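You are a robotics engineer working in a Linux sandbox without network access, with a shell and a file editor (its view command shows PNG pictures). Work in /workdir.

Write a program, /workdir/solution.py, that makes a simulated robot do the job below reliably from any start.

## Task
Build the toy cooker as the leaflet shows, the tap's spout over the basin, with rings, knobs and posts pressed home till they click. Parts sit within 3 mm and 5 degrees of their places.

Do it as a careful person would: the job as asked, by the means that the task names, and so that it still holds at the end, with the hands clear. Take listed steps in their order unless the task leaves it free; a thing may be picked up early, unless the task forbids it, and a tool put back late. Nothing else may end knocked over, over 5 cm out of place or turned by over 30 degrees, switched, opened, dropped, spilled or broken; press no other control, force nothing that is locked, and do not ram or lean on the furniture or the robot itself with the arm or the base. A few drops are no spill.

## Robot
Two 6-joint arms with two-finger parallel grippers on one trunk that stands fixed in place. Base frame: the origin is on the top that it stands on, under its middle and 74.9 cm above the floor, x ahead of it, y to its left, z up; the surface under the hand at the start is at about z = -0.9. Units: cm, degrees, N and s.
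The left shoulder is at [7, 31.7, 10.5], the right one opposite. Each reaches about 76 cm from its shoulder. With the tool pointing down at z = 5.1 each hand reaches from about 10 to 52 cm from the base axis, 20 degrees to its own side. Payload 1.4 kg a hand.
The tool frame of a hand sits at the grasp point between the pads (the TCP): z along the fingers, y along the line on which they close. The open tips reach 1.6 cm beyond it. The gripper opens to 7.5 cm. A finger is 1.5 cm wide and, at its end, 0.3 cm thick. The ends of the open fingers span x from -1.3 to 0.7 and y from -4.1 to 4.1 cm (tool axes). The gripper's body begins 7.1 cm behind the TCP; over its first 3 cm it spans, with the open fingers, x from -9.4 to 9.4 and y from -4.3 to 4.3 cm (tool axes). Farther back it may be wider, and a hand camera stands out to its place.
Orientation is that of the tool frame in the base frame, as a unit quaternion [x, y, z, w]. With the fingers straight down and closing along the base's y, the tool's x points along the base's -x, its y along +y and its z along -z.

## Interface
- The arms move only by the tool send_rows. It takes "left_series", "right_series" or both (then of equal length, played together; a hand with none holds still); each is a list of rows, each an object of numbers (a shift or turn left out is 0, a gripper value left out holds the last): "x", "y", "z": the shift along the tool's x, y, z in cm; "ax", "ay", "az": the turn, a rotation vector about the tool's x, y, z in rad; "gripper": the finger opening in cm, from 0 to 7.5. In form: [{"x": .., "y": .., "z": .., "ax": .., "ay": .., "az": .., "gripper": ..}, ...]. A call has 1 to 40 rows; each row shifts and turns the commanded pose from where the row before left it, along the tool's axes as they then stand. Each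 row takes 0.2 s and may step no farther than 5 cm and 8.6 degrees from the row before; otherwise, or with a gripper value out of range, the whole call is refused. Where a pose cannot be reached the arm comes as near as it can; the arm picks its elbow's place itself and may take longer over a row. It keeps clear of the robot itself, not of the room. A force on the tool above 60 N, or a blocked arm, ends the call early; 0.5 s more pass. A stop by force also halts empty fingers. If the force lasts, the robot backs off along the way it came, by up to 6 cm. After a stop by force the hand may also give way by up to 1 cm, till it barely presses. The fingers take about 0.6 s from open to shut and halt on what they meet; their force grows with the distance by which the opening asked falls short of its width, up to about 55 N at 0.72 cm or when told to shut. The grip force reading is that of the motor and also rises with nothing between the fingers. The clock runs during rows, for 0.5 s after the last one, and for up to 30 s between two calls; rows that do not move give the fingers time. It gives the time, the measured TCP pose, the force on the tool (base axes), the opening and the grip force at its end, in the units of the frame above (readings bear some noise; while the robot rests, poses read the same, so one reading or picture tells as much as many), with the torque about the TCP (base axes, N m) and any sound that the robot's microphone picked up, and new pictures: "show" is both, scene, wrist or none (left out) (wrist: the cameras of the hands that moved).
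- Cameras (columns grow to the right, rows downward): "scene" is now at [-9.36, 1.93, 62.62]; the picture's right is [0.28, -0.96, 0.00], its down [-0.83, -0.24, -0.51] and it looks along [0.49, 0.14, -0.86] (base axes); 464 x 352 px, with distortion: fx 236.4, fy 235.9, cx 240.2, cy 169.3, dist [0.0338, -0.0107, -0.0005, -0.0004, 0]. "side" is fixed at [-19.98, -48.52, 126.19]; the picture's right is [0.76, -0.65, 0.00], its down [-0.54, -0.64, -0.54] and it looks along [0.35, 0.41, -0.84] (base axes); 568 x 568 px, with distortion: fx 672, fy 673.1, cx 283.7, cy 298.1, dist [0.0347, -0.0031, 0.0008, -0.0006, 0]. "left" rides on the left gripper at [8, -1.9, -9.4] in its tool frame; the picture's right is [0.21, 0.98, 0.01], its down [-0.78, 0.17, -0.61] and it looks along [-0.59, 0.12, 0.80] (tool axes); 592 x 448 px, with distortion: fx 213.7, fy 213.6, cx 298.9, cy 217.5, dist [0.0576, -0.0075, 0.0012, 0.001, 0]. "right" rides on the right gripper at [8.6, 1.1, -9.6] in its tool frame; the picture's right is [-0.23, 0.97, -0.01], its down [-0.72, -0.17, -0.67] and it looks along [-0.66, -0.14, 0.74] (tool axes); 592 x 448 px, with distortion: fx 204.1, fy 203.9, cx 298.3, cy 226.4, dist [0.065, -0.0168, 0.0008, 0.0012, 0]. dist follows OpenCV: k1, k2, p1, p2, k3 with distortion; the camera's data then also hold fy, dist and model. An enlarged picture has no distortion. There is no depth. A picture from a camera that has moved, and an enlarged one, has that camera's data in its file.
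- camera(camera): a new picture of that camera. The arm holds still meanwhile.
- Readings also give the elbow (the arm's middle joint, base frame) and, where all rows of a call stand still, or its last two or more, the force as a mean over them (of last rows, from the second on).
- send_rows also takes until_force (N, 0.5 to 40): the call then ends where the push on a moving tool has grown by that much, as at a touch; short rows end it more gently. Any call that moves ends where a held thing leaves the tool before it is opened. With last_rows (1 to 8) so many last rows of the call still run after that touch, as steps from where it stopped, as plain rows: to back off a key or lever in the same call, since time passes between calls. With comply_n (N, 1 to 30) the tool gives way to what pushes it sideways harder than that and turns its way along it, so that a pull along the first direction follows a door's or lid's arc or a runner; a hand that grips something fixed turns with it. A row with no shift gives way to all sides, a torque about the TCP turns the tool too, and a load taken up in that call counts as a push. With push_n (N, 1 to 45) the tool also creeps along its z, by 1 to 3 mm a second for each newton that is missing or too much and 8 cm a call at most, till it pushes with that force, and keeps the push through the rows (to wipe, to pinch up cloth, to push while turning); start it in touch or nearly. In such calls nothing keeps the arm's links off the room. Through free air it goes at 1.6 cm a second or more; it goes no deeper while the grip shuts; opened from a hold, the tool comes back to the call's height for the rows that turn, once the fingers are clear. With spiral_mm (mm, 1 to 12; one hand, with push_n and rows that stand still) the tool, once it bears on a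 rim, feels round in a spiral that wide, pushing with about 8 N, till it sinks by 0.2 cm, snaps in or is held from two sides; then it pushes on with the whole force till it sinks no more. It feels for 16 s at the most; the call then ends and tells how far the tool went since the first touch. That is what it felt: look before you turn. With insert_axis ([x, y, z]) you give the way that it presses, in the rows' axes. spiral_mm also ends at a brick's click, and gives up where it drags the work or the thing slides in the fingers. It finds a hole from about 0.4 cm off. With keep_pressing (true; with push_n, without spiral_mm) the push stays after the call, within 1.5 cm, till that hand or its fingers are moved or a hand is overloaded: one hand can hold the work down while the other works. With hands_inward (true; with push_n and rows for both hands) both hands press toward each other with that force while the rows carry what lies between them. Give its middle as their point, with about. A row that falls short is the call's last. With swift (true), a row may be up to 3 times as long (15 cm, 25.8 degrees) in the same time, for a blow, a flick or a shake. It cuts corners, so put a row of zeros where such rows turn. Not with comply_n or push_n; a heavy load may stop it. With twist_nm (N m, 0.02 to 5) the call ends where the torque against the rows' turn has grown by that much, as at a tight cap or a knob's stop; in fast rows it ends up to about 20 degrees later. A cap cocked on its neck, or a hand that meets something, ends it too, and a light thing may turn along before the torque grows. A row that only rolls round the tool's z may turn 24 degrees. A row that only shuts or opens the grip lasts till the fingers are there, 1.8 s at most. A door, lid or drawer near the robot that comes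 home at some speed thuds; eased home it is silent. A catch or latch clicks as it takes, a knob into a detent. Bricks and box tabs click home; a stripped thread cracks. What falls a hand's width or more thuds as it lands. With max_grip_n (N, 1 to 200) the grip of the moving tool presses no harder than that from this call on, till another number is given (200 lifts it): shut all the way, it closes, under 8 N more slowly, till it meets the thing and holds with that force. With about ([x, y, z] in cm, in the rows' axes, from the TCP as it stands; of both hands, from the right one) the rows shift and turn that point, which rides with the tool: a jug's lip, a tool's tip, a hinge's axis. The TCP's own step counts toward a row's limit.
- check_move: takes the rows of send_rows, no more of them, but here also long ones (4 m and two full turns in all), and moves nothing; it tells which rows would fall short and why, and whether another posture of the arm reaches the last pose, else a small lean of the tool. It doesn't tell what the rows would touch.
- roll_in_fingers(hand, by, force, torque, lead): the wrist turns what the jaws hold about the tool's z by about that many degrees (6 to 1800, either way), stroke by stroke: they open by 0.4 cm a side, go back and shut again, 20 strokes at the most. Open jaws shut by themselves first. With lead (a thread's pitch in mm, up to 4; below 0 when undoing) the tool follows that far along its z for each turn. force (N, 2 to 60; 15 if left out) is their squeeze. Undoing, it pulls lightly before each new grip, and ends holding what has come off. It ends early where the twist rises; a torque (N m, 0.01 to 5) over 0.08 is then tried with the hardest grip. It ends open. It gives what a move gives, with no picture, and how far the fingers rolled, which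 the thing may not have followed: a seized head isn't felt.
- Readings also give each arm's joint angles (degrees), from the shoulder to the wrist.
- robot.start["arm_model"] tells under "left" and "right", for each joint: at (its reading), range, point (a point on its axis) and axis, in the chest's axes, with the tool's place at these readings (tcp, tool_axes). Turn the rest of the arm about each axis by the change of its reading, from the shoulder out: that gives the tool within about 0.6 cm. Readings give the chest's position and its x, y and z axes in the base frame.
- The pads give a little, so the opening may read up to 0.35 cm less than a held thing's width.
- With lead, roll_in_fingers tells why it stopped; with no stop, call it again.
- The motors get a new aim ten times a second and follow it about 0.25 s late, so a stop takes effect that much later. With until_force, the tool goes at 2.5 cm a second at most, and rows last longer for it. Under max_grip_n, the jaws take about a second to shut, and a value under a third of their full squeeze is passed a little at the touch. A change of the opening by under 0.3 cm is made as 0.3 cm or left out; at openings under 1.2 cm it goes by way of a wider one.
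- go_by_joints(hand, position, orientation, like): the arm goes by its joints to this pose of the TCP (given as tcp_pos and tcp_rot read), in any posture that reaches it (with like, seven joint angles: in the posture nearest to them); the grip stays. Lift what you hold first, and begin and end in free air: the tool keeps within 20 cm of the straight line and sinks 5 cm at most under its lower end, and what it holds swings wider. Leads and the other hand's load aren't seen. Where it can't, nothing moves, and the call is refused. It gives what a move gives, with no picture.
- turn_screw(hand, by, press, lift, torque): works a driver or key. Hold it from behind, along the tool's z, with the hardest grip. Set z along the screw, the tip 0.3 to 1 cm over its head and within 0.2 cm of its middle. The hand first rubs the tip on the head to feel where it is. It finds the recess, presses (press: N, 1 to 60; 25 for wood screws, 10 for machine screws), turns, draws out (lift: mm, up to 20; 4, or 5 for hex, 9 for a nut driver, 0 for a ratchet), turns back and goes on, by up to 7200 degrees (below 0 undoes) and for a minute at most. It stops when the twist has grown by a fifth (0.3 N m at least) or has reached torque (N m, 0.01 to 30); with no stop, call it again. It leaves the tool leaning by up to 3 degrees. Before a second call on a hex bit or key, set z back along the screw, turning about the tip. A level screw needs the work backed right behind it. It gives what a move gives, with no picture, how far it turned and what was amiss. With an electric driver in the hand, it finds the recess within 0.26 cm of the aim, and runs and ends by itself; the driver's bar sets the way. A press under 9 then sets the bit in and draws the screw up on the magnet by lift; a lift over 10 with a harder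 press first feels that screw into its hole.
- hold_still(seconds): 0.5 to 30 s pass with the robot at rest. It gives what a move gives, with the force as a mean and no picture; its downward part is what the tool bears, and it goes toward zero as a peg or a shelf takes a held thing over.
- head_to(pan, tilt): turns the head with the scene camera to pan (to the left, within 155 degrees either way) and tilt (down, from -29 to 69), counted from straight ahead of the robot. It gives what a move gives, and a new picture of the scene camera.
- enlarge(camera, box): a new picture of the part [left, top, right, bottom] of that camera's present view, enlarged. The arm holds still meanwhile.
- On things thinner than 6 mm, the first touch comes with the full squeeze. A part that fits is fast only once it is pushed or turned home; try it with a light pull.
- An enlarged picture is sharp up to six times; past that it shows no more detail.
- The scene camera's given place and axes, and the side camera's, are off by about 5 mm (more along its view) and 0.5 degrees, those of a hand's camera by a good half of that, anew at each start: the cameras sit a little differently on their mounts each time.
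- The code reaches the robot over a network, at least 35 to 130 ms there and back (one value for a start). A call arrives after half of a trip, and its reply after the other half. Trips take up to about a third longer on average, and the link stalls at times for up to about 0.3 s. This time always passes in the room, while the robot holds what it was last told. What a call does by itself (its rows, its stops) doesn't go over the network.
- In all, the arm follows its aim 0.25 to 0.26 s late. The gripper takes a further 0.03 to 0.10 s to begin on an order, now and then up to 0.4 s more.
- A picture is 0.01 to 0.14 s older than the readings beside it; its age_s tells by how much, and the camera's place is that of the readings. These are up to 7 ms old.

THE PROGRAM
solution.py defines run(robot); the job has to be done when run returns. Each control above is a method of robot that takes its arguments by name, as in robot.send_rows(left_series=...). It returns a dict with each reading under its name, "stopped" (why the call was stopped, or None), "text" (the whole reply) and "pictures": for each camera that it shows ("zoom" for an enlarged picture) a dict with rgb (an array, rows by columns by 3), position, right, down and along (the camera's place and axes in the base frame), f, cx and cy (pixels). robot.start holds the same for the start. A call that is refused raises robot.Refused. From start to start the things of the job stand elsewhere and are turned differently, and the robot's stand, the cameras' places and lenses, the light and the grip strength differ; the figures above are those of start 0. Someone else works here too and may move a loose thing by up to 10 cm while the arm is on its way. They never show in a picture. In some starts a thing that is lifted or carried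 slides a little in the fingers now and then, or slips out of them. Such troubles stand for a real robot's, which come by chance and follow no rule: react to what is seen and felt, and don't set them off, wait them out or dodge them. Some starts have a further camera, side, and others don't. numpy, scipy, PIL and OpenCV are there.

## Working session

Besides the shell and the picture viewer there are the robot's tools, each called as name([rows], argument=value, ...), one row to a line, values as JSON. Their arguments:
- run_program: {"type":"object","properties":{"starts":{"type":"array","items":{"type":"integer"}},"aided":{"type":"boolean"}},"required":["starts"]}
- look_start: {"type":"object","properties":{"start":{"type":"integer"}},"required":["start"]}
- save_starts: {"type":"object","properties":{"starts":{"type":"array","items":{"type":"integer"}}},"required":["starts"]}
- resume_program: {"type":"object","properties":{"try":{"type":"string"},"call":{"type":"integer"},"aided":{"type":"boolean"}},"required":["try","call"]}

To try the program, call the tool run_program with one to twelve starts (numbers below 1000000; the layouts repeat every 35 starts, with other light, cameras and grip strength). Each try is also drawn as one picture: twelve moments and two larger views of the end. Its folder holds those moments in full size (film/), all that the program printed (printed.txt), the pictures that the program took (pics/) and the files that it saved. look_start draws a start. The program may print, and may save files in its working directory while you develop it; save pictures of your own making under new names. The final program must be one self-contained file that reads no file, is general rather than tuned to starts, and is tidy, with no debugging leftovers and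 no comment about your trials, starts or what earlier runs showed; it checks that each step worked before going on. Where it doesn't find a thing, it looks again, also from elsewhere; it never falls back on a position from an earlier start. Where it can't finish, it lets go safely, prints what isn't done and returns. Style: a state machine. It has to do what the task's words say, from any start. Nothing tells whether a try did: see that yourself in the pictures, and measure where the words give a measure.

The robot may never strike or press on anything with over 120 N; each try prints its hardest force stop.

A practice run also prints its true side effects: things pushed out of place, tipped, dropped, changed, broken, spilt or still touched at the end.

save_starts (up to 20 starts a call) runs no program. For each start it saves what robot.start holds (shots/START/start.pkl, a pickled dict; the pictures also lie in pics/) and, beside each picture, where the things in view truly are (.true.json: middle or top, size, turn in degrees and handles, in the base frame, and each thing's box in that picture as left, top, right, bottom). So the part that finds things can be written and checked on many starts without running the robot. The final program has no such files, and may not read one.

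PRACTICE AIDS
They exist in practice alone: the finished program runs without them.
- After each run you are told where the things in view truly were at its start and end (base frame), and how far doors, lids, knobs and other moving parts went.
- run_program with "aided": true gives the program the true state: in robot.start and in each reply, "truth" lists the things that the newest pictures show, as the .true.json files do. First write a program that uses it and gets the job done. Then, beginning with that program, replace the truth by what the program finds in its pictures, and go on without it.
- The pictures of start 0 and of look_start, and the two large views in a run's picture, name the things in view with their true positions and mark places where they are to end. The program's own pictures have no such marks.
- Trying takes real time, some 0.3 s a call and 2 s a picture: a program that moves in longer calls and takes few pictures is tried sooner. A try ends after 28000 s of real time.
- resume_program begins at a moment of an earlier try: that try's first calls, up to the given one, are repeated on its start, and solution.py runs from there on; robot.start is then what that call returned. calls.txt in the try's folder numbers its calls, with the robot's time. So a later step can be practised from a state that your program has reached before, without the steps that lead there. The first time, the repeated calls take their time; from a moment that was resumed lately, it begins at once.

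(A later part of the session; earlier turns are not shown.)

```bash
cd /workdir && cat src/g_hands.py
```

```text
# ---------------------------------------------------------------- handling the parts

def misfit(thing, pose):
    """How far a part is off a pose: sideways, upward, and by what angle."""
    miss = untwist(inverse(pose) @ thing.kind.nearest_twin(thing.pose, pose))
    return length(miss[:2]), miss[2], length(miss[3:])


def askew(pictures, thing):
    """The plays of pictures of a thing that other cameras than the working hand's have taken."""
    return [Play([picture], thing.pose, 0.25, 0.3) for picture in pictures]


class Handling:
    """The skills of the hands, each of which measures before it acts and checks what it did."""

    def __init__(self, room, head, planner):
        self.room, self.head, self.planner = room, head, planner

    def plays(self, anchor, arm, reach):
        """How the block or the rest may be off with all in it, as an arm sees it."""
        group = self.room.group(anchor)
        return [Play(group, arm.tool, 0.1, 0.15), sliding(group, reach, 3.5 * reach, 0)]

    # -- taking a part

    def locate(self, arm, thing):
        """Measures, from close by, a thing that is to be taken; the rest and the posts in it are measured as one."""
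        room = self.room
        anchor = thing if thing.place == "table" else room.named("rest")[0] if thing.place == "rest" else room.block
        fixed = [anchor] + [post for post in room.named("post") if post.place == thing.place == "rest"]
        loose = [thing] * (thing.place == "socket")
        pictures = [arm.zoom(thing.corners, 2.0)] + ([] if thing is anchor else [arm.look()])
        overview = [self.head.zoom(anchor.corners, 3)] if anchor.kind.large else []
        for doubt, least in (1, 0.5), (3, 0.45), (1, 0.35):
            if thing is anchor:
                plays = [sliding(room.group(thing), 0.45 * doubt, 20 * doubt / thing.kind.radius, 0.15)]
            else:
                plays = self.plays(anchor, arm, 0.35 * doubt) + [leaning(t, doubt ** 2 / 10, doubt ** 2) for t in loose]
            fit = Fit(pictures + overview, fixed + loose, plays + askew(overview, anchor), room.things)
            fit.search(fixed, 6 + doubt).search(loose or fixed, 4 + doubt, 400 * doubt).polish()
            quality = max(fit.merit(t) + fit.quality(t) for t in loose or fixed if t in (thing, anchor)) / 2
            note("locate", thing.kind.name, "q %.2f c %.2f" % (quality, fit.colour(thing)), change(fit, thing), ["%.2f" % fit.quality(t) for t in fit.things]); overlay(fit, "%03d_locate" % pictures[0].call); self.fit = fit  #D
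            if quality > least and (thing is not anchor or fit.colour(thing) > 0.05):
                return
            fit.undo()
        room.lose(loose if loose and fit.quality(anchor) > 0.5 else room.group(anchor))
        raise Trouble(f"the {thing.kind.name} is not where it was")

    def grasp(self, arm, thing, grasp):
        """Brings the open fingers round a thing, measuring it twice on the way, and shuts them."""
        hold, expected = thing.kind.grasps[grasp], thing.pose
        arm.set_jaws(jaw_room(thing.kind, grasp, True))
        arm.hover(thing.pose @ hold @ shift(z=-3.5))
        self.locate(arm, thing)
        cost = self.planner.posture_costs(arm, thing.pose @ hold[None], arm.opening, [thing])
        if np.dot(gap(expected, thing.pose), (1, 4)) > (3.5 if np.isfinite(cost) else 1):
            raise Trouble(f"the {thing.kind.name} has moved")
        arm.descend(thing.pose @ hold @ shift(z=-3.5))
        arm.slide(thing.pose @ hold @ shift(z=-2))
        arm.settle(0.15, 1)
        expected = thing.middle
        self.locate(arm, thing)
        if length(thing.middle - expected) > 1.2:
            raise Trouble(f"the {thing.kind.name} has moved")
        deeper = 0.2 * ((thing.kind.name, thing.place) == ("tap", "table"))     # its thin pipe lies low
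        arm.slide(shift(z=-deeper) @ thing.pose @ hold)
        arm.settle(0.1, 3)
        note("at grasp", untwist(inverse(thing.pose @ hold) @ arm.tool) / np.repeat((1, DEG), 3))  #D
        if gap(arm.tool, arm.target)[0] > 0.6:
            raise Trouble(f"the fingers do not get down to the {thing.kind.name}")
        arm.set_jaws(0, thing.kind.squeeze)
        note("width", arm.opening, "%.2f" % thing.kind.widths[grasp], untwist(inverse(thing.pose @ hold) @ arm.tool) / np.repeat((1, DEG), 3))  #D

    def take(self, thing, move):
        arm, kind, thing.pose = move.arm, thing.kind, move.source
        self.grasp(arm, thing, move.grasp)
        if arm.opening < 0.15:
            self.room.lose([thing])
        if arm.opening < 0.15 or abs(arm.opening - kind.widths[move.grasp]) > 0.45:
            raise Trouble(f"the fingers did not get hold of the {kind.name}")
        miss = untwist(inverse(arm.tool) @ thing.pose @ kind.grasps[move.grasp]) * (1, 0, 1, 0, 1, 0)
        grasp, tool = kind.settles[move.grasp], arm.target
        thing.origin, thing.goal = Spot(thing.pose, thing.place, self.room.lift_for(thing)), move.target
        arm.pick_up(thing, grasp, twist(miss) @ inverse(kind.grasps[grasp]))
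        arm.slide(shift(z=thing.origin.lift) @ tool, 0.6)
        arm.rise(2)
        if thing.origin.place == "rest" and not self.rest_stays(arm):
            arm.slide(tool, 0.4)
            self.let_go(arm, *thing.origin[:2])
            raise Trouble(f"the {kind.name} sticks in the rest")

    def rest_stays(self, arm):
        """Whether the rest still stands on the table, as far as the cameras can tell."""
        rest = self.room.named("rest")[0]
        pictures = [arm.look(), self.head.zoom(rest.corners, 3)]
        plays = self.plays(rest, arm, 0.4) + askew(pictures[1:], rest)
        fit = Fit(pictures, [rest], plays, self.room.things).search([rest], 7).polish()
        note("rest stays %.2f" % fit.quality(rest), len(fit.matches[rest]), change(fit, rest)); overlay(fit, "%03d_stays" % pictures[0].call)  #D
        if fit.quality(rest) < 0.45:
            fit.undo()
        return fit.quality(rest) > 0.36 or not fit.shows(rest)

    def open_up(self, arm):
        arm.set_jaws(arm.opening + 1.2)
        way = joints_for(arm.base, arm.target @ shift(z=-np.linspace(0.3, 4, 12)))
        arm.follow(np.vstack([arm.aim, way[np.isfinite(way).all(1)]]), 1.0)

    def let_go(self, arm, pose, place):
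        arm.load.pose, arm.load.place, arm.load = pose, place, None
        self.open_up(arm)

    def withdraw(self, arm):
        """Frees an arm from whatever it was at, and finds out whether it still holds its part."""
        thing = arm.load
        if thing:
            arm.set_jaws(0, thing.kind.squeeze)
            if arm.has_lost_load:
                arm.load, thing.fallen = None, True
                self.room.lose([thing], thing.origin[:2], (thing.goal.pose, thing.goal.place.replace("home", "socket")))
        arm.relax()
        if not thing:
            self.open_up(arm)
        arm.rise(4)
        arm.resync()

    def nudge(self, thing, arm, first, last):
        """Pushes a part over the table with the fingertips."""
        arm.set_jaws(NUDGE_OPENING)
        arm.hover(shift(z=3) @ first)
        arm.descend(shift(z=1) @ first)
        arm.settle(0.15, 2)
        arm.slide(first)
        self.room.lose([thing])
        arm.slide(last, 0.6)
        arm.slide(blend(last, first, 0.1))

    def slide_block(self, arm, grasp, pose):
        """Pinches the block by a wall of the basin's hole and slides it to a pose; if it lags, takes hold anew."""
        block = self.room.block
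        for _ in range(3):
            steps = int(np.dot(gap(block.pose, pose), (1, 15)) / 1.5)
            if steps == 0:
                break
            self.grasp(arm, block, grasp)
            if arm.opening < 2.5:
                raise Trouble("the fingers have no hold of the block")
            pose[2, 3], before = block.pose[2, 3], arm.tool
            way = blend(block.pose, pose, np.minimum(np.arange(1, steps + 4) / steps, 1))
            arm.haul(shift(z=0.4) @ way @ inverse(block.pose) @ arm.target, 6)
            arm.relax()
            moved = arm.tool @ inverse(before) @ block.pose
            block.pose = shift(*moved[:2, 3], pose[2, 3]) @ turn(Z, heading(moved))
            self.open_up(arm)
            self.locate(arm, block)
            note("drag", untwist(inverse(pose) @ block.pose)[[0, 1, 5]] / (1, 1, DEG))  #D

    # -- putting it down

    def guides(self, kind):
        """The parts on the block that take a part of this kind."""
        return [post for post in self.room.named("post") if post.place == "home" and kind.name in ("board", "plank")]

    def seat_for(self, kind, on_block):
        """Where a part has to go; the board and the plank follow the tops of the posts, which can lean but little."""
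        block, tops = self.room.block, []
        for post in sorted(self.guides(kind), key=lambda post: post.on_block[0, 3]):
            lean = (inverse(block.pose) @ post.pose @ shift(z=POST["shoulder"] * kind.scale) - post.on_block)[:2, 3]
            tops.append(post.on_block[:2, 3] + lean * ramp(length(lean), 0.28, 0.08))
        if len(tops) < 2:
            return block.pose @ on_block
        middle = shift(*np.mean(tops, 0)) @ turn(Z, np.arctan2(*(tops[1] - tops[0])[::-1]))
        return block.pose @ middle @ shift(*-on_block[:2, 3]) @ on_block

    def bring_camera(self, arm, points):
        """Takes a hand's camera to where it sees these points from the side, past the other arm."""
        other = self.room.other(arm)
        postures, eyes, seen = self.planner.lookouts(arm, points, 50, 20000)
        centres, radii = other.balls(other.q[None], other.opening)
        merits = [(row & ~behind_balls(points - eye, centres[0] - eye, radii + 1)).mean()
                  - (length(eye - points[0]) + eye[2]) / 150 for eye, row in zip(eyes, seen)]
        if max(merits, default=0) > 0.1:
            arm.travel(postures[np.argmax(merits)], 5)

    def fit_on_block(self, arm, thing, pictures, doubt):
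        block, guides, slender = self.room.block, self.guides(thing.kind), thing.kind.name == "post"
        plays = self.plays(block, arm, 0.15 + 0.1 * doubt) + askew(pictures[2:], block)
        plays += [leaning(post, 0.05, 0.4) for post in guides]
        if thing.place == "hand":
            plays.append(Play([thing], arm.tool, (0.15 * doubt, 0.06, 0.15 * doubt), (0.8, 2.5 * doubt, 0.8)))
            plays += [Play([thing], thing.pose, 0, (0, 0, 0.5 * doubt ** 2))] * (thing.kind.name == "tap")
        else:
            plays.append(Play([thing], thing.pose @ shift(z=thing.kind.entry / 2), np.multiply((0.1, 0.1, 0.3), doubt),
                              1.5 * doubt))
        plays += [Play([thing], thing.pose, (0, 0, 0.5), 0)] * slender
        fit = Fit(pictures, [block, thing] + guides, plays, self.room.things)
        fit.search([block], 6, riders=guides).search([thing], 5 + doubt).polish(0.15)
        if slender:
            fit.sweep(thing)
        note("measure q %.2f %.2f n %d %d" % (fit.quality(block), fit.quality(thing), len(fit.matches[block]), len(fit.matches[thing])), "blk", change(fit, block), "part", change(fit, thing)); overlay(fit, "%03d_measure%d" % (pictures[0].call, doubt))  #D
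        return fit

    def measure(self, arm, thing, on_block):
        """Measures the block, and a part in the hand or on the block, in the same pictures."""
        block, kind, other = self.room.block, thing.kind, self.room.other(arm)
        near = np.vstack([thing.corners, carry(block.pose @ on_block, kind.corners)])
        pictures = [arm.look(), arm.zoom(near[near[:, 2] < near[:, 2].min() + 13], 1.5), self.head.zoom(near, 3)]
        if not other.stowed:
            pictures.append(other.zoom(near, 3))
        for post in self.guides(kind):
            post.pose = block.pose @ post.on_block
        fit = self.fit_on_block(arm, thing, pictures, 1)
        if min(fit.quality(block), fit.quality(thing)) < 0.6:           # one of them may have slid
            values = fit.undo()
            wide = self.fit_on_block(arm, thing, pictures, 4)
            if wide.quality(block) + wide.quality(thing) > fit.quality(block) + fit.quality(thing) + 0.07:
                fit, values = wide, wide.values
            fit.adopt(values)
        if fit.quality(block) < 0.45:
            fit.undo()
            self.room.lose(self.room.group(block))
            raise Trouble("the block is not where it was")
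        if fit.quality(thing) < 0.38 and fit.shows(thing) and not thing.clicked:
            fit.undo()
            raise Trouble(f"the {kind.name} is not seen where it should be")
        if thing.place == "hand":
            arm.grip = inverse(arm.tool) @ thing.pose
        return misfit(thing, self.seat_for(kind, on_block))

    def put_down(self, arm, pose, place="table"):
        thing = arm.load
        arm.hover(shift(z=3) @ pose @ inverse(arm.grip))
        arm.descend(shift(z=2) @ pose @ inverse(arm.grip))
        for _ in range(8):
            if arm.held_up < 0.45:
                arm.step_down(np.clip(thing.pose[2, 3] - pose[2, 3], 0.35, 0.8))
        self.let_go(arm, pose, place)

    def enter(self, arm, seat):
        """Lowers the part onto its seat, the more slowly the more it strays; tells whether it went in."""
        thing, mouth = arm.load, shift(z=arm.load.kind.entry) @ seat
        feet = thing.kind.corners[:8] * (not thing.kind.round, 0, 0)
        arm.slide(shift(z=thing.kind.headroom - 0.15) @ mouth @ inverse(arm.grip), 0.4)
        for _ in range(45):
            height = thing.pose[2, 3] - mouth[2, 3]
            astray = length((carry(thing.pose, feet) - carry(mouth, feet))[:, :2]).max()
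            note("  enter", untwist(inverse(mouth) @ thing.pose) / np.repeat((1, DEG), 3), "%.2f" % arm.held_up, arm.force)  #D
            if height < -0.45 or arm.held_up > 0.5:
                break
            if astray > 1.5:
                raise Trouble(f"the {thing.kind.name} does not get over its seat")
            arm.step_down(0.3 if height < 0.1 else 0.07 if astray > 0.08 else 0.18)
        if -0.45 < height < 0.3:
            arm.urge(thing.pose[:3, 3], height + 0.5)
        return thing.pose[2, 3] - mouth[2, 3] < -0.45

    def push_home(self, arm, on_block, clicks):
        """Lowers the part, and presses it if it has to click; tells whether it is far enough in to be let go."""
        thing, kind, seat = arm.load, arm.load.kind, self.room.block.pose @ on_block
        for _ in range(30):
            height = thing.pose[2, 3] - seat[2, 3] - kind.drop
            note("  lower", untwist(inverse(seat) @ thing.pose) / np.repeat((1, DEG), 3), "%.2f" % arm.held_up, arm.force)  #D
            if height < 0 or arm.held_up > 1.4 or arm.clicks > clicks:
                break
            arm.step_down(np.clip(height, 0.3, 0.8 if kind.large else 0.35))
        if kind.clicks and arm.clicks == clicks:
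            arm.bear_down(thing.pose[:3, 3], CLICK_FORCE)
        arm.relax()
        thing.clicked = arm.clicks > clicks
        return thing.clicked or all(np.less(self.measure(arm, thing, on_block), (0.35, kind.drop + 0.6, 6 * DEG)))

    def insert(self, arm, on_block):
        """Puts the part in at a pose on the block; where it does not go in, it is tried a little to each side."""
        thing, kind, above = arm.load, arm.load.kind, shift(z=arm.load.kind.entry + arm.load.kind.headroom)
        arm.hover(above @ self.seat_for(kind, on_block) @ inverse(arm.grip), 4)
        arm.settle(0.3, 1)
        self.measure(arm, thing, on_block)
        for attempt, aside in enumerate([(0, 0)] * 2 + list(0.16 * halo(UP, 5)[:, :2])):
            arm.descend(above @ self.seat_for(kind, on_block) @ inverse(arm.grip))
            if attempt == (0 if kind.name == "tap" else 1):
                self.bring_camera(self.room.other(arm), thing.corners[:8])
            self.measure(arm, thing, on_block)
            seat, clicks = self.seat_for(kind, on_block), arm.clicks
            if (self.enter(arm, shift(*aside) @ seat) or arm.clicks > clicks) and self.push_home(arm, on_block, clicks):
                self.let_go(arm, self.seat_for(kind, on_block), "socket")
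                thing.clicked = arm.clicks > clicks
                return
            arm.relax()
            arm.slide(shift(z=(above @ seat - thing.pose)[2, 3]) @ arm.target)
            arm.rise(1)
        raise Trouble(f"the {kind.name} does not go in")

    def press_in_grip(self, thing, move):
        """Takes hold of a part where it stands, and presses it down."""
        arm, clicks, thing.pose = move.arm, move.arm.clicks, move.source
        self.grasp(arm, thing, move.grasp)
        if abs(arm.opening - thing.kind.widths[move.grasp]) < 0.45:
            arm.bear_down(thing.middle, CLICK_FORCE)
            arm.relax()
        self.open_up(arm)
        thing.clicked = arm.clicks > clicks

    def press(self, thing, arm, tool):
        """Presses a part down with the shut fingers, which touch it at that pose."""
        clicks = arm.clicks
        arm.rise(3)
        arm.hover(shift(z=1.5) @ tool, 4)
        arm.set_jaws(0)
        arm.descend(shift(z=1.5) @ tool)
        for _ in range(16):
            if arm.held_up < 1.0:
                arm.step_down(0.4)
        arm.bear_down((arm.tool @ shift(z=FINGER_TIP))[:3, 3], CLICK_FORCE if thing.kind.clicks else 20)
        arm.relax()
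        arm.rise(4)
        thing.clicked |= arm.clicks > clicks
```

```bash
cd /workdir && sed -n 1,270p src/e_plan.py
```

```text
# ---------------------------------------------------------------- room and planning

class Thing:
    """One object of the toy; its place is "table" (lying loose), "rest", "socket", "hand" or "home"."""

    def __init__(self, kind, pose=np.eye(4), place="table"):
        self.kind, self.pose, self.place = kind, pose, place
        self.origin = self.goal = None                  # the spots from and to which it was last carried
        self.haunts = []                                # the poses and places at which to look first if it is missing
        self.on_block = None                            # the pose, from the block, at which it has been put in
        self.clicked = self.fallen = False
        self.showing, self.takes = 0, 0                 # how well the head has seen it at home; how often it was taken
        self.shunned = Counter()                        # how often each arm and grasp has failed with it

    @property
    def corners(self):
        return carry(self.pose, self.kind.corners)

    @property
    def middle(self):
        return carry(self.pose, self.kind.middle[None])[0]


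def set_down(group, pose):
    """Moves a group of things as one, so that the first has this pose."""
    change = pose @ inverse(group[0].pose)
    for thing in group:
        thing.pose = change @ thing.pose
    return group


def copy_at(group, pose):
    return set_down([copy.copy(thing) for thing in group], pose)


def box_distance(points, boxes):
    out = np.full(points.shape[:-1], np.inf)
    for middle, half in boxes:
        beyond = abs(points - middle) - half
        out = np.minimum(out, length(np.maximum(beyond, 0)) + np.minimum(beyond.max(-1), 0))
    return out


class Room:
    """Everything that an arm must keep clear of."""
    CORNER, CELLS = np.array([-40.0, -100.0, 0.0]), (135, 200, 40)      # the 1 cm grid of the fixed things
    FAR = 12.0

    def __init__(self):
        self.table, self.arms, self.edges = -0.4, [], np.zeros((0, 3))
        self.things, self.missing = [], []              # the things whose places are known, and groups of the others
        self.guard = GUARD_ROOM                         # grows when the robot stops a hand farther off than that
        self.set_clutter(np.zeros(self.CELLS[:2]))

    def other(self, arm):
        return self.arms[arm is self.arms[0]]

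    def named(self, name):
        return [thing for thing in self.things if thing.kind.name == name]

    def at(self, *places):
        return [thing for thing in self.things if thing.place in places]

    @property
    def block(self):
        if not self.named("block"):
            raise Trouble("the block is not to be seen")
        return self.named("block")[0]

    def group(self, thing):
        """A thing on the table with the parts that stand in it."""
        return [thing] + self.at(*{"block": ("home", "socket"), "rest": ("rest",)}.get(thing.kind.name, ()))

    def lose(self, group, *haunts):
        group[0].haunts = haunts or [(group[0].pose, group[0].place)]
        self.things = [thing for thing in self.things if thing not in group]
        self.missing.append(group)

    @staticmethod
    def lift_for(thing):
        """How far a part has to go straight up to come free."""
        return {"table": 2.0, "rest": 2.2, "socket": thing.kind.entry + 1}[thing.place]

    def set_clutter(self, heights):
        """Takes the height of whatever else stands on each cell of the table."""
        self.heights = heights  #D
        free = np.arange(self.CELLS[2]) + 1 > heights[:, :, None]
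        self.clutter = np.full(self.CELLS, self.FAR, np.float32)
        if not free.all():
            self.clutter[:] = np.minimum(ndimage.distance_transform_edt(free) - 0.5, self.FAR)

    def inset(self, points):
        """How far points lie inside the table's edges."""
        return np.min(-(points[..., :2] @ self.edges[:, :2].T + self.edges[:, 2]), -1, initial=99)

    def concealed(self, points, eyes):
        """Which points the robot's feet or one of the large things hide from the eyes."""
        out = hidden(points, eyes, [prism(np.array(middle), np.array(half)) for middle, half in ROBOT_BOXES[:6]])
        for thing in self.at("table", "rest", "home"):
            if thing.kind.large:
                view = inverse(thing.pose)
                out |= hidden(carry(view, points), carry(view, eyes), thing.kind.solids[:1])
        return out

    def distance(self, points, skip=()):
        out = np.minimum(points[..., 2] - self.table, self.FAR)
        cells = np.moveaxis(points - self.CORNER - (0, 0, self.table), -1, 0)
        out = np.minimum(out, ndimage.map_coordinates(self.clutter, cells, order=1, mode="nearest"))
        for edge in self.edges[self.edges[:, 0] > 0.4]:                 # a wall may rise from any edge ahead
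            out = np.minimum(out, -(points[..., :2] @ edge[:2] + edge[2]))
        for thing in self.things:
            if thing.place != "hand" and thing not in skip:
                near = length(points - thing.middle) < thing.kind.radius + self.FAR
                out[near] = np.minimum(out[near], box_distance(carry(inverse(thing.pose), points[near]),
                                                               thing.kind.boxes))
        return out

    def clearances(self, arm, q, opening, skip=(), loaded=False):
        """The room that an arm has in the postures q[n, 6] from things, the trunk, itself and the other arm."""
        centres, radii = arm.balls(q, opening, loaded)
        things = self.distance(centres, skip) - radii
        things[:, :4] += 0.45                                           # the fingertips work close to things
        trunk = np.full(things.shape, self.FAR)
        trunk[:, :-9] = box_distance(centres[:, :-9], ROBOT_BOXES[:4])
        close = length(centres[..., :2] - (-8, 0)) < 24
        trunk[close] = np.minimum(trunk[close], box_distance(centres[close], ROBOT_BOXES[4:]))
        trunk = (trunk - radii).min(1)
        close = trunk < 6
        read = carry(tool_at(arm.given_base, q[close] - arm.offsets),
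                     arm.open_hand(np.broadcast_to(opening, close.shape)[close]))
        guarded = np.minimum(box_distance(read, GUARDED_BOXES) - self.guard, box_distance(read, ROBOT_BOXES[4:6]) - 0.7)
        trunk[close] = np.minimum(trunk[close], (guarded - arm.hand[:, 3]).min(1))
        own = length(centres[:, 8:-9:2, None] - centres[:, None, -4:]) - radii[8:-9:2, None] - radii[-4:] + 1
        wrist = centres[:, -11, :2] - arm.base[:2, 3]                   # must stay ahead of the first joint's axis
        ahead = wrist[:, 0] * np.cos(q[:, 0]) + wrist[:, 1] * np.sin(q[:, 0])
        other, apart = self.other(arm), np.full(things.shape, 2 * self.FAR)
        there, sizes = other.balls(other.q[None], other.opening, True)
        close = ((centres > there.min(1) - self.FAR) & (centres < there.max(1) + self.FAR)).all(2)
        apart[close] = (cdist(centres[close], there[0]) - sizes).min(1)
        return np.array([things.min(1), trunk, own.min((1, 2)), 4 * (ahead - 6), (apart - radii).min(1) - 3])

    def clearance(self, arm, q, opening, skip=(), loaded=False):
        return self.clearances(arm, q, opening, skip, loaded).min(0)

    def path(self, arm, goal, margin=2.5):
        """Free lines of postures that lead from the arm's own to the goal, with the hand as low as may be."""
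        ends = np.array([arm.aim, goal])
        room = self.clearances(arm, ends, arm.opening, loaded=True)[:, None] - 0.15
        tips = tool_at(arm.base, ends)[:, :3, 3]

        def free(q):
            away = length(tool_at(arm.base, q)[:, None, :3, 3] - tips)
            needed = np.minimum(margin, (room + 0.15 * away).min(2))
            return all((self.clearances(arm, q[i::3], arm.opening, loaded=True) >= needed[:, i::3]).all()
                       for i in range(3))

        def line(a, b):
            return np.linspace(a, b, int(abs(b - a).max() / (2 * DEG)) + 12)

        straight, (low, high) = tool_at(arm.base, line(*ends)), arm.limits(0.5 * DEG)
        shares = np.linspace(0, 1, len(straight))
        for hump in (0, 2, 4, 7, 10, 14, 19):
            heights = tips[0, 2] + shares * (tips[1, 2] - tips[0, 2]) + hump * (1 - (2 * shares - 1) ** 8)
            q = np.clip(joints_for(arm.base, shift(z=(heights - straight[:, 2, 3]).clip(0)) @ straight),
                        np.minimum(low, ends.min(0)), np.maximum(high, ends.max(0)))
            if (abs(np.diff([ends[0], *q, goal], axis=0)) < 12 * DEG).all() and free(q):
                return [q]
        trees = [[[end]] for end in ends]                               # free ways that lead off from either end
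        for attempt in range(800):
            tree, others, margin = trees[attempt % 2], trees[1 - attempt % 2], 0.999 * margin
            way = tree[RANDOM.integers(len(tree)) if attempt > 12 else 0]
            via = way[-1] + min(0.05 * attempt + 0.1, RANDOM.uniform(0, 0.7)) * (STOWED - way[-1]) * (0, 1, 1, 1, 0, 0)
            via += RANDOM.uniform(0, min(attempt / 30, 1.5)) * RANDOM.normal(0, (0.25, 0.2, 0.25, 0.3, 0.2, 0.4))
            way = way + [np.clip(via, low, high)]
            if free(line(*way[-2:])):
                tree.append(way)
                for onward in sorted(others, key=lambda onward: length(onward[-1] - way[-1]))[:2]:
                    if free(line(way[-1], onward[-1])):
                        way = (way + onward[::-1])[::1 - 2 * (attempt % 2)]
                        for i in range(len(way) - 2, 0, -1):
                            if free(line(way[i - 1], way[i + 1])):
                                del way[i]
                        return [line(a, b) for a, b in zip(way, way[1:])]
        raise Trouble(f"no free way for the {arm.side} arm")


Spot = namedtuple("Spot", "pose place lift")
Move = namedtuple("Move", "arm grasp source target")
Table = namedtuple("Table", "spot costs poses")


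def jaw_room(kind, grasp, taking):
    """The opening of the jaws before they take a part, or after they let it go."""
    return np.minimum(kind.widths[grasp] + (2.4 if taking else 1.0), WIDEST)


def seat(kind, block_pose, place):
    return Spot(block_pose @ shift(*np.array(place) * kind.scale), "home", kind.entry + max(kind.headroom - 0.6, 1.1))


def reach_costs(arm, q):
    """A cost for each posture that grows near the joints' ends and with a stretched arm; inf if it is out."""
    q, (low, high) = np.nan_to_num(q), arm.limits()
    spare, elbow = np.minimum(q - low, high - q).min(-1) / DEG, q[..., 2] / DEG
    costs = 1.5 * ramp(spare, 12, 0) ** 2 + 7 * ramp(spare, 3.5, 1) + ramp(elbow, 65, 35) + 7 * ramp(elbow, 35, 28)
    return np.where((spare > 1) & (elbow > 28), costs + 0.3 * q[..., 4] ** 2 + 0.12 * q[..., 5] ** 2, np.inf)


def weakness(arm, tools, point):
    """A cost for each tool pose that grows as the arm can press less hard at a point."""
    return ramp(arm.strength(np.nan_to_num(joints_for(arm.base, tools)), point), CLICK_FORCE, 15)


def remoteness(block, poses):
    """A cost for each pose of the block that grows where a post would stand too far out to be pressed hard."""
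    seats = carry(poses, block.kind.scale * np.array([place for name, place in STEPS if name == "post"]))
    reach = np.min([length(seats[..., :2] - base[:2]) for base in ARM_BASES.values()], 0)
    return 2 * (reach - 44).clip(0).sum(-1)


def fingertips(swings, tilts):
    """Tool poses that have the fingertips at the origin."""
    return turn(Z, swings) @ turn(Y, -tilts) @ POINTING_DOWN @ shift(z=-FINGER_TIP)


def cheapest(choices):
    """Of pairs of a cost and a plan the best, or (inf, None)."""
    return min([(np.inf, None), *choices], key=lambda choice: choice[0])


def allot(parts, goals, way):
    """Shares like parts out among their goals; gives the part for the first goal and its way (the cost first)."""
    ways = {(part, i): way(part, goal) for part in parts for i, goal in enumerate(goals[:len(parts)])}
    order = min(itertools.permutations(parts),
                key=lambda order: sum(min(ways[part, i][0], 30 if i else 99) for i, part in enumerate(order)))
    return order[0], ways[order[0], 0]


class Planner:
    """Chooses arms and grasps, and places to put a part down between two grasps."""

    def __init__(self, room):
        self.room = room

    def posture_costs(self, arm, tools, opening, skip=()):
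        """A cost for each tool pose that grows near the joints' ends and near obstacles; inf if it is out."""
        q = joints_for(arm.base, tools)
        costs = reach_costs(arm, q)
        ok = np.isfinite(costs)
        if ok.any():
            room = self.room.clearance(arm, q[ok], np.broadcast_to(opening, ok.shape)[ok], skip)
            costs[ok] += np.where(room > 0.35, 1.2 * ramp(room, 1.8, 0.6) + 3 * ramp(room, 0.65, 0.35), np.inf)
        return costs

    def table(self, thing, spot, taking):
        """For each arm and grasp the cost of working at a spot, and the twin of the spot's pose that gives it."""
        kind, costs, poses = thing.kind, [], []
        twins, grasps = spot.pose @ kind.twins, np.arange(len(kind.grasps))
        tools = twins[:, None] @ kind.grasps
        low = shift(z=kind.drop * (spot.place == "home")) @ tools
        opening = np.broadcast_to(jaw_room(kind, grasps, taking), tools.shape[:2])
        for arm in self.room.arms:
            cost = np.where(arm.fits(kind) & (tools[..., 2, 2] < 0.1), 0.0, np.inf)
            for stage in (shift(z=spot.lift + 0.5) @ tools, low, low @ shift(z=-4), shift(z=spot.lift / 2) @ low):
                left = np.isfinite(cost)
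                cost[left] = np.maximum(cost[left], self.posture_costs(arm, stage[left], opening[left], [thing]))
            if kind.clicks and spot.place == "home":
                cost += 2 * weakness(arm, tools, spot.pose[:3, 3])
```

```bash
cd /workdir && sed -n 270,530p src/e_plan.py
```

```text
                cost += 2 * weakness(arm, tools, spot.pose[:3, 3])
            cost += RANDOM.uniform(0, min(sum(thing.shunned.values()), 3), (len(twins), 1))
            costs.append(cost.min(0))
            poses.append(twins[cost.argmin(0)])
        return Table(spot, np.array(costs), np.array(poses))

    def best_move(self, thing, source, target):
        costs = source.costs + target.costs[:, thing.kind.settles] + thing.kind.costs
        for (arm, grasp), count in thing.shunned.items():
            costs[self.room.arms.index(arm), grasp] += 1.5 * count
        arm, grasp = np.unravel_index(costs.argmin(), costs.shape)
        return costs[arm, grasp], Move(self.room.arms[arm], grasp, source.poses[arm, grasp],
                                       target.spot._replace(pose=target.poses[arm, thing.kind.settles[grasp]]))

    def has_room(self, thing, poses, margin, keep_off=()):
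        """Whether a part that lay on the table at each of these poses would have that margin all round."""
        points = carry(poses, thing.kind.balls[:, :3])[:, :, None] + margin * halo(UP, 8)
        points[..., 2] = self.room.table + 1.5
        space = np.minimum(self.room.distance(points, [thing]), box_distance(points, ROBOT_BOXES))
        for other in keep_off:
            space = np.minimum(space, box_distance(carry(inverse(other.pose), points), other.kind.boxes) - 2)
        return (np.minimum(space, self.room.inset(points) - 3) > 1.45).all((1, 2))

    def table_spots(self, thing, count, keep_off=()):
        """Ways to put a part down on that many free places of the table that lie well within reach."""
        room, kind = self.room, thing.kind
        stands = kind.stands([lie for lie in kind.lies if lie[2, :3] @ thing.pose[2, :3] > 0.9 or lie[2, 2] > 0.9
                              or kind.round or (kind.name, thing.place) == ("tap", "hand")], 30)
        points, spots = grid(np.arange(11, 56, 3), np.arange(-57, 66, 3), [room.table]), []
        reach = np.array([length(points[:, :2] - base[:2]) for base in ARM_BASES.values()])
        costs = (abs(reach - 32).max(0) / 12 + ramp(reach.min(0), 26, 16) * 4 + length(points - thing.middle) / 25
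                 - room.distance(points + (0, 0, 7), [thing]))
        for i in np.argsort(costs):
            if stands and count and np.isfinite(costs[i]):
                poses = shift(*points[i]) @ np.array(stands)
                poses = poses[self.has_room(thing, poses, 2.0, keep_off)]
                if len(poses):
                    costs[length(points - points[i]) < 11], count = np.inf, count - 1
                    spots += [Spot(pose, "table", 2.0) for pose in poses]
        return spots

    def taking(self, thing):
        if thing.place == "hand":
            costs = np.full((2, len(thing.kind.grasps)), np.inf)
            for arm, row in zip(self.room.arms, costs):
                if arm.load is thing:
                    row[arm.grasp] = 0
            return Table(None, costs, np.tile(thing.pose, costs.shape + (1, 1)))
        return self.table(thing, Spot(thing.pose, thing.place, self.room.lift_for(thing)), True)

    def turned_seats(self, thing):
        """Halts of the tap in its hole with the spout turned the wrong way."""
        goal = seat(thing.kind, self.room.block.pose, TAP_STEP[1])
        return [self.table(thing, Spot(pose, "socket", goal.lift), False)
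                for pose in goal.pose @ turn(Z, np.array([90, 180, 270]) * DEG)
                if thing.kind.name == "tap" and max(gap(pose, thing.pose)) > 0.7]

    def onward(self, thing, goal):
        """The goal and the halts on the block, each with the cost from there on."""
        ways = [(0, self.table(thing, goal, False))]
        for halt in 2 * self.turned_seats(thing):
            ways.append((3 + self.best_way(thing, halt, ways)[0], halt))
        return ways

    def relays(self, thing, ways, count=6):
        """Halts on the table, each with the cost from there on by one of these ways."""
        halts = [self.table(thing, spot, True) for spot in self.table_spots(thing, count)]
        risk = 8 if thing.kind.name == "post" else 3                    # a post on its end topples easily
        return [(risk + self.best_way(thing, halt, ways)[0], halt) for halt in halts]

    def best_way(self, thing, source, ways):
        moves = [(more, *self.best_move(thing, source, target)) for more, target in ways]
        return cheapest((more + cost, move) for more, cost, move in moves)

    def route(self, thing, goal):
        """The cost (inf without a way) and the first move that bring a part to its goal, if need be by the table."""
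        start, ways = self.taking(thing), self.onward(thing, goal)
        at_hand = thing.place in ("table", "rest") and np.isfinite(start.costs).any()
        for too_dear, count in (7, 6), (30, 20):
            if self.best_way(thing, start, ways)[0] > too_dear and at_hand:
                ways += self.relays(thing, ways, count)
        return self.best_way(thing, start, ways)

    def way_aside(self, thing, keep_off):
        """The cost and the move that put a part down clear of other things."""
        ways = [(3, self.table(thing, spot, True)) for spot in self.table_spots(thing, 5, keep_off)]
        ways += [(0, halt) for halt in self.turned_seats(thing) if thing.place == "socket"]
        return self.best_way(thing, self.taking(thing), ways)

    def nudging(self, thing):
        """The arm, and the poses from and to which its fingers push a part to where it can be taken; or None."""
        room, found, balls = self.room, [], thing.kind.balls
        swings, tilts = grid(np.arange(0, 360, 15), (0, 15, 30, 42, -15, -30)).T * DEG
        hands = shift(z=0.3 + 0.7 * abs(np.sin(tilts))) @ fingertips(swings, tilts)
        for way in spin(turn(Z, np.arange(0, 360, 20) * DEG), np.array([[1.0, 0, 0]]))[:, 0]:
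            poses = shift(*np.outer(way, (2, 4, 6, 8))) @ thing.pose
            there, behind = carry(poses, balls[:, :3]) + (0, 0, 1), ((thing.corners - thing.middle) @ way).min() - 1.5
            if (room.distance(there, [thing]) < balls[:, 3]).any() or room.inset(there).min() < 4:
                continue
            first, last = (shift(*thing.middle[:2] + s * way[:2], room.table) @ hands for s in (behind, behind + 10))
            freed = self.table(thing, Spot(poses[-2], "table", 2.0), True).costs
            for arm in room.arms:
                costs = np.max([self.posture_costs(arm, tools, NUDGE_OPENING, skip) for tools, skip in (
                    (shift(z=4) @ first, []), (first, []), ((first + last) / 2, [thing]), (last, [thing]))], 0)
                costs += 2 * abs(hands[:, :3, 0] @ (way[1], -way[0], 0)) + 40 / (np.isfinite(freed).sum() + 1e-9)
                found.append((costs.min(), (arm, first[costs.argmin()], last[costs.argmin()])))
        return cheapest(push for push in found if push[0] < 99)[1]

    def pressing(self, thing, arm_at_hand):
        """The arm and the pose in which shut fingers best touch a part's top, a wide one at its high side; or None."""
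        x, _, z = thing.kind.corners.max(0)
        slope = thing.pose[2, :2] * (1, thing.kind.round)
        out = 0.87 * x * (x > 2 and (length(slope) * x > 0.12 or thing.kind.name == "basin"))
        asides = (0, 30, -30, 55, -55) if out and thing.kind.round else (0,)
        swings, tilts, asides = grid(np.arange(0, 360, 15), np.arange(0, 51, 10), asides).T * DEG
        tops = thing.pose @ turn(Z, np.arctan2(slope[1], slope[0]) + asides) @ shift(out, 0, z)
        tools = shift(*tops[:, :3, 3].T) @ fingertips(swings, tilts) @ shift(-0.6 * (tilts > 0))
        found = []
        for arm in self.room.arms:
            costs = np.maximum(*[self.posture_costs(arm, shift(z=z) @ tools, 0.0, [thing]) for z in (2, -0.5)])
            costs += 2 * tilts + 2 * abs(asides) + 3 * (arm is not arm_at_hand)
            costs += 12 * thing.kind.clicks * weakness(arm, tools, thing.middle)
            found.append((costs.min(), (arm, tools[costs.argmin()])))
        return cheapest(found)[1]

    def gripping(self, thing):
        """The move with the grasp in which a part can be pressed hardest where it stands; or None."""
        table = self.table(thing, Spot(thing.pose, "home", 0), True)
        for arm, costs, poses in zip(self.room.arms, table.costs, table.poses):
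            costs += 6 * weakness(arm, poses @ thing.kind.grasps, thing.middle)
        return self.best_way(thing, table, [(0, table)])[1]

    def lookouts(self, arm, points, reach, count):
        """Postures well clear of everything, the places of the hand's camera in them, and which points it sees."""
        q = RANDOM.uniform(*arm.limits(6 * DEG), (count, 6))
        toward = points[RANDOM.integers(len(points), size=count)] - ARM_BASES[arm.side]
        q[:, 0] = np.arctan2(toward[:, 1], toward[:, 0]) + RANDOM.uniform(-0.9, 0.9, count)
        q[:, 1:3] = RANDOM.uniform((-25 * DEG, 45 * DEG), (65 * DEG, 150 * DEG), (count, 2))
        q[:, 4] *= 0.6
        tools = tool_at(arm.base, q)
        lowest = 22 if any(len(group) > 1 for group in self.room.missing) else 9        # posts may stand anywhere
        q = q[(tools[:, 2, 2] < -0.35) & (tools[:, 2, 3] > lowest) & (abs(q[:, 0]) < 110 * DEG)]
        eyes = tool_at(arm.base, q) @ arm.mount
        there, away = carry(inverse(eyes), points), eyes[:, None, :3, 3] - points
        seen = (arm.lens.holds(arm.lens.project(there), 15) & (there[..., 1] < 0.15 * there[..., 2])
                & (length(away) < reach) & (away[..., 2] > 0.38 * length(away)))
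        keep = np.argsort(-seen.sum(1))[:1500]
        keep = keep[self.room.clearance(arm, q[keep], WIDEST) > 6]
        q, eyes, seen = q[keep], eyes[keep, :3, 3], seen[keep]
        rows, columns = seen.nonzero()
        seen[rows, columns] = ~self.room.concealed(points[columns], eyes[rows])
        return q, eyes, seen

    # -- where the block should stand

    def open_step(self, steps):
        """The loose parts and the free seats of the kind that the first of these steps is about."""
        loose = [thing for thing in self.room.named(steps[0][0]) if thing.place != "home"]
        return loose, [seat(loose[0].kind, self.room.block.pose, place) for name, place in steps
                       if loose and name == steps[0][0]]

    def rough_route(self, thing, goal):
        """Quick guesses at the cost of a route, from where the part is and from a handy place on the table."""
        start, ways = self.taking(thing), self.onward(thing, goal)
        direct = self.best_way(thing, start, ways)[0]
        if thing.place == "rest" or (direct < 7 and thing.kind.name != "tap"):
            relayed = 10 + start.costs.min() + ways[0][1].costs.min() if thing.kind.name == "post" else np.inf
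            return min(direct, relayed), direct + 3
        relays = self.relays(thing, ways)
        cost, handy = self.best_way(thing, start, ways + relays)[0], cheapest(relays)[0]
        if cost > handy + 20 and (np.isfinite(start.costs).any() or self.nudging(thing)):
            cost = handy + (20 if np.isfinite(start.costs).any() else 9)
        return cost, handy + 3

    def building_cost(self, block, pose, steps, aside=()):
        """How hard the remaining steps would be with the block at this pose; 70 counts for one out of reach."""
        before = [(thing, thing.pose, thing.place) for thing in self.room.things]
        total, block.pose = 0, pose
        for i, (name, _) in enumerate(steps):
            loose, goals = self.open_step(steps[i:])
            if loose:
                thing, costs = allot(loose, goals, self.rough_route)
                total += min(costs[thing in aside] * (2 if name in ("post", "board", "plank") else 1), 70)
                thing.pose, thing.place = goals[0].pose, "home"
        for thing, old_pose, old_place in before:
            thing.pose, thing.place = old_pose, old_place
        return total

    def reach_guess(self, thing, place, poses):
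        """For many poses of the block the cost of bringing a part to a place on it, as far as the joints decide."""
        kind, best = thing.kind, np.full(len(poses), 15.0)
        goal = seat(kind, np.eye(4), place)
        for arm, costs in zip(self.room.arms, self.taking(thing).costs + kind.costs):
            easy = np.argsort(costs)[:min(40, np.isfinite(costs).sum())]
            tools = (shift(z=goal.lift + 0.5) @ goal.pose @ kind.twins)[:, None] @ kind.grasps[easy]
            cost = costs[easy] + reach_costs(arm, joints_for(arm.base, poses[:, None, None] @ tools))
            best = np.minimum(best, cost.min((1, 2), initial=np.inf))
        return best

    def rough_costs(self, poses, steps):
        """A quick guess of building_cost for many poses, from the reach for the parts in the rest alone."""
        total = np.zeros(len(poses))
        for name in "post", "board":
            costs = np.array([[self.reach_guess(thing, place, poses) for wanted, place in steps if wanted == name]
                              for thing in self.room.named(name) if thing.place == "rest"])
            if costs.size:
                total += costs.min(0).sum(0) + costs.min(1).sum(0)
        return total

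    def hems_in(self, block, pose, thing):
        """Whether a part would be harder to take with the block at this pose."""
        here, block.pose = block.pose, pose
        cost, block.pose = self.taking(thing).costs.min(), here
        return cost > self.taking(thing).costs.min() + 0.8

    def drag(self, block, pose):
        """The cost, arm and grasp to slide the block to a pose, and the loose parts that lie in its way."""
        room, kind = self.room, block.kind
        way = blend(block.pose, pose, np.linspace(0, 1, 7))
        light = [t for t in room.things if t.place == "table" and t.kind.entry]
        rim = carry(way, kind.points[kind.points[:, 2] == 0][:120:2] - (0, 0, 3))
        space = np.minimum(room.distance(rim, light + [block]), box_distance(rim, ROBOT_BOXES)).min(1)
        if (space < np.minimum(2.3, space[0] - 0.2 + 0.5 * np.arange(7))).any() or room.inset(rim).min() < 2:
            return np.inf, None, None, []
        aside = []
        for thing in light:
            space = box_distance(carry(inverse(way) @ thing.pose, thing.kind.balls[:, :3]), kind.boxes[:1]).min(1)
            if ((space < np.minimum(3.5, space[0] - 0.2 + 0.5 * np.arange(7))).any()
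                    or (space[-1] < 12 and self.hems_in(block, pose, thing))):
                aside.append(thing)
        if not all(np.isfinite(self.taking(thing).costs).any() for thing in aside):
            return np.inf, None, None, []
        tools = np.concatenate([way[::2], shift(z=4) @ way[::6]])[:, None] @ kind.grasps
        costs = np.array([self.posture_costs(arm, tools, WIDEST, [block] + aside).max(0) + kind.costs
                          for arm in room.arms])
        arm, grasp = np.unravel_index(costs.argmin(), costs.shape)
        return costs.min() + 3 * len(aside), room.arms[arm], grasp, aside

    def better_stand(self, block, steps):
        """A pose to which it pays to slide the block, or None if it stands well enough."""
        now = self.building_cost(block, block.pose, steps) + remoteness(block, block.pose)
        moves = grid(np.arange(-16, 13, 4), np.arange(-16, 17, 4), np.arange(-75, 76, 15))
        poses = shift(moves[:, 0], moves[:, 1]) @ block.pose @ turn(Z, moves[:, 2] * DEG)
        effort = 6 + 0.25 * length(moves[:, :2]) + 0.05 * abs(moves[:, 2]) + remoteness(block, poses)
        best, tried = (now, None), 0
        if now > 46:
            order = effort + self.rough_costs(poses, steps)
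            for i in np.argsort(order):
                if tried < (5 if best[0] < 63 else 16) and np.isfinite(order[i]):
                    cost, _, _, aside = self.drag(block, poses[i])
                    if np.isfinite(cost):
                        tried += 1
                        order[length((moves - moves[i]) / (4, 4, 15)) < 1.8] = np.inf
                        cost += effort[i] + self.building_cost(block, poses[i], steps, aside)
                        if cost < best[0]:
                            best = cost, poses[i]
        return best[1]
```

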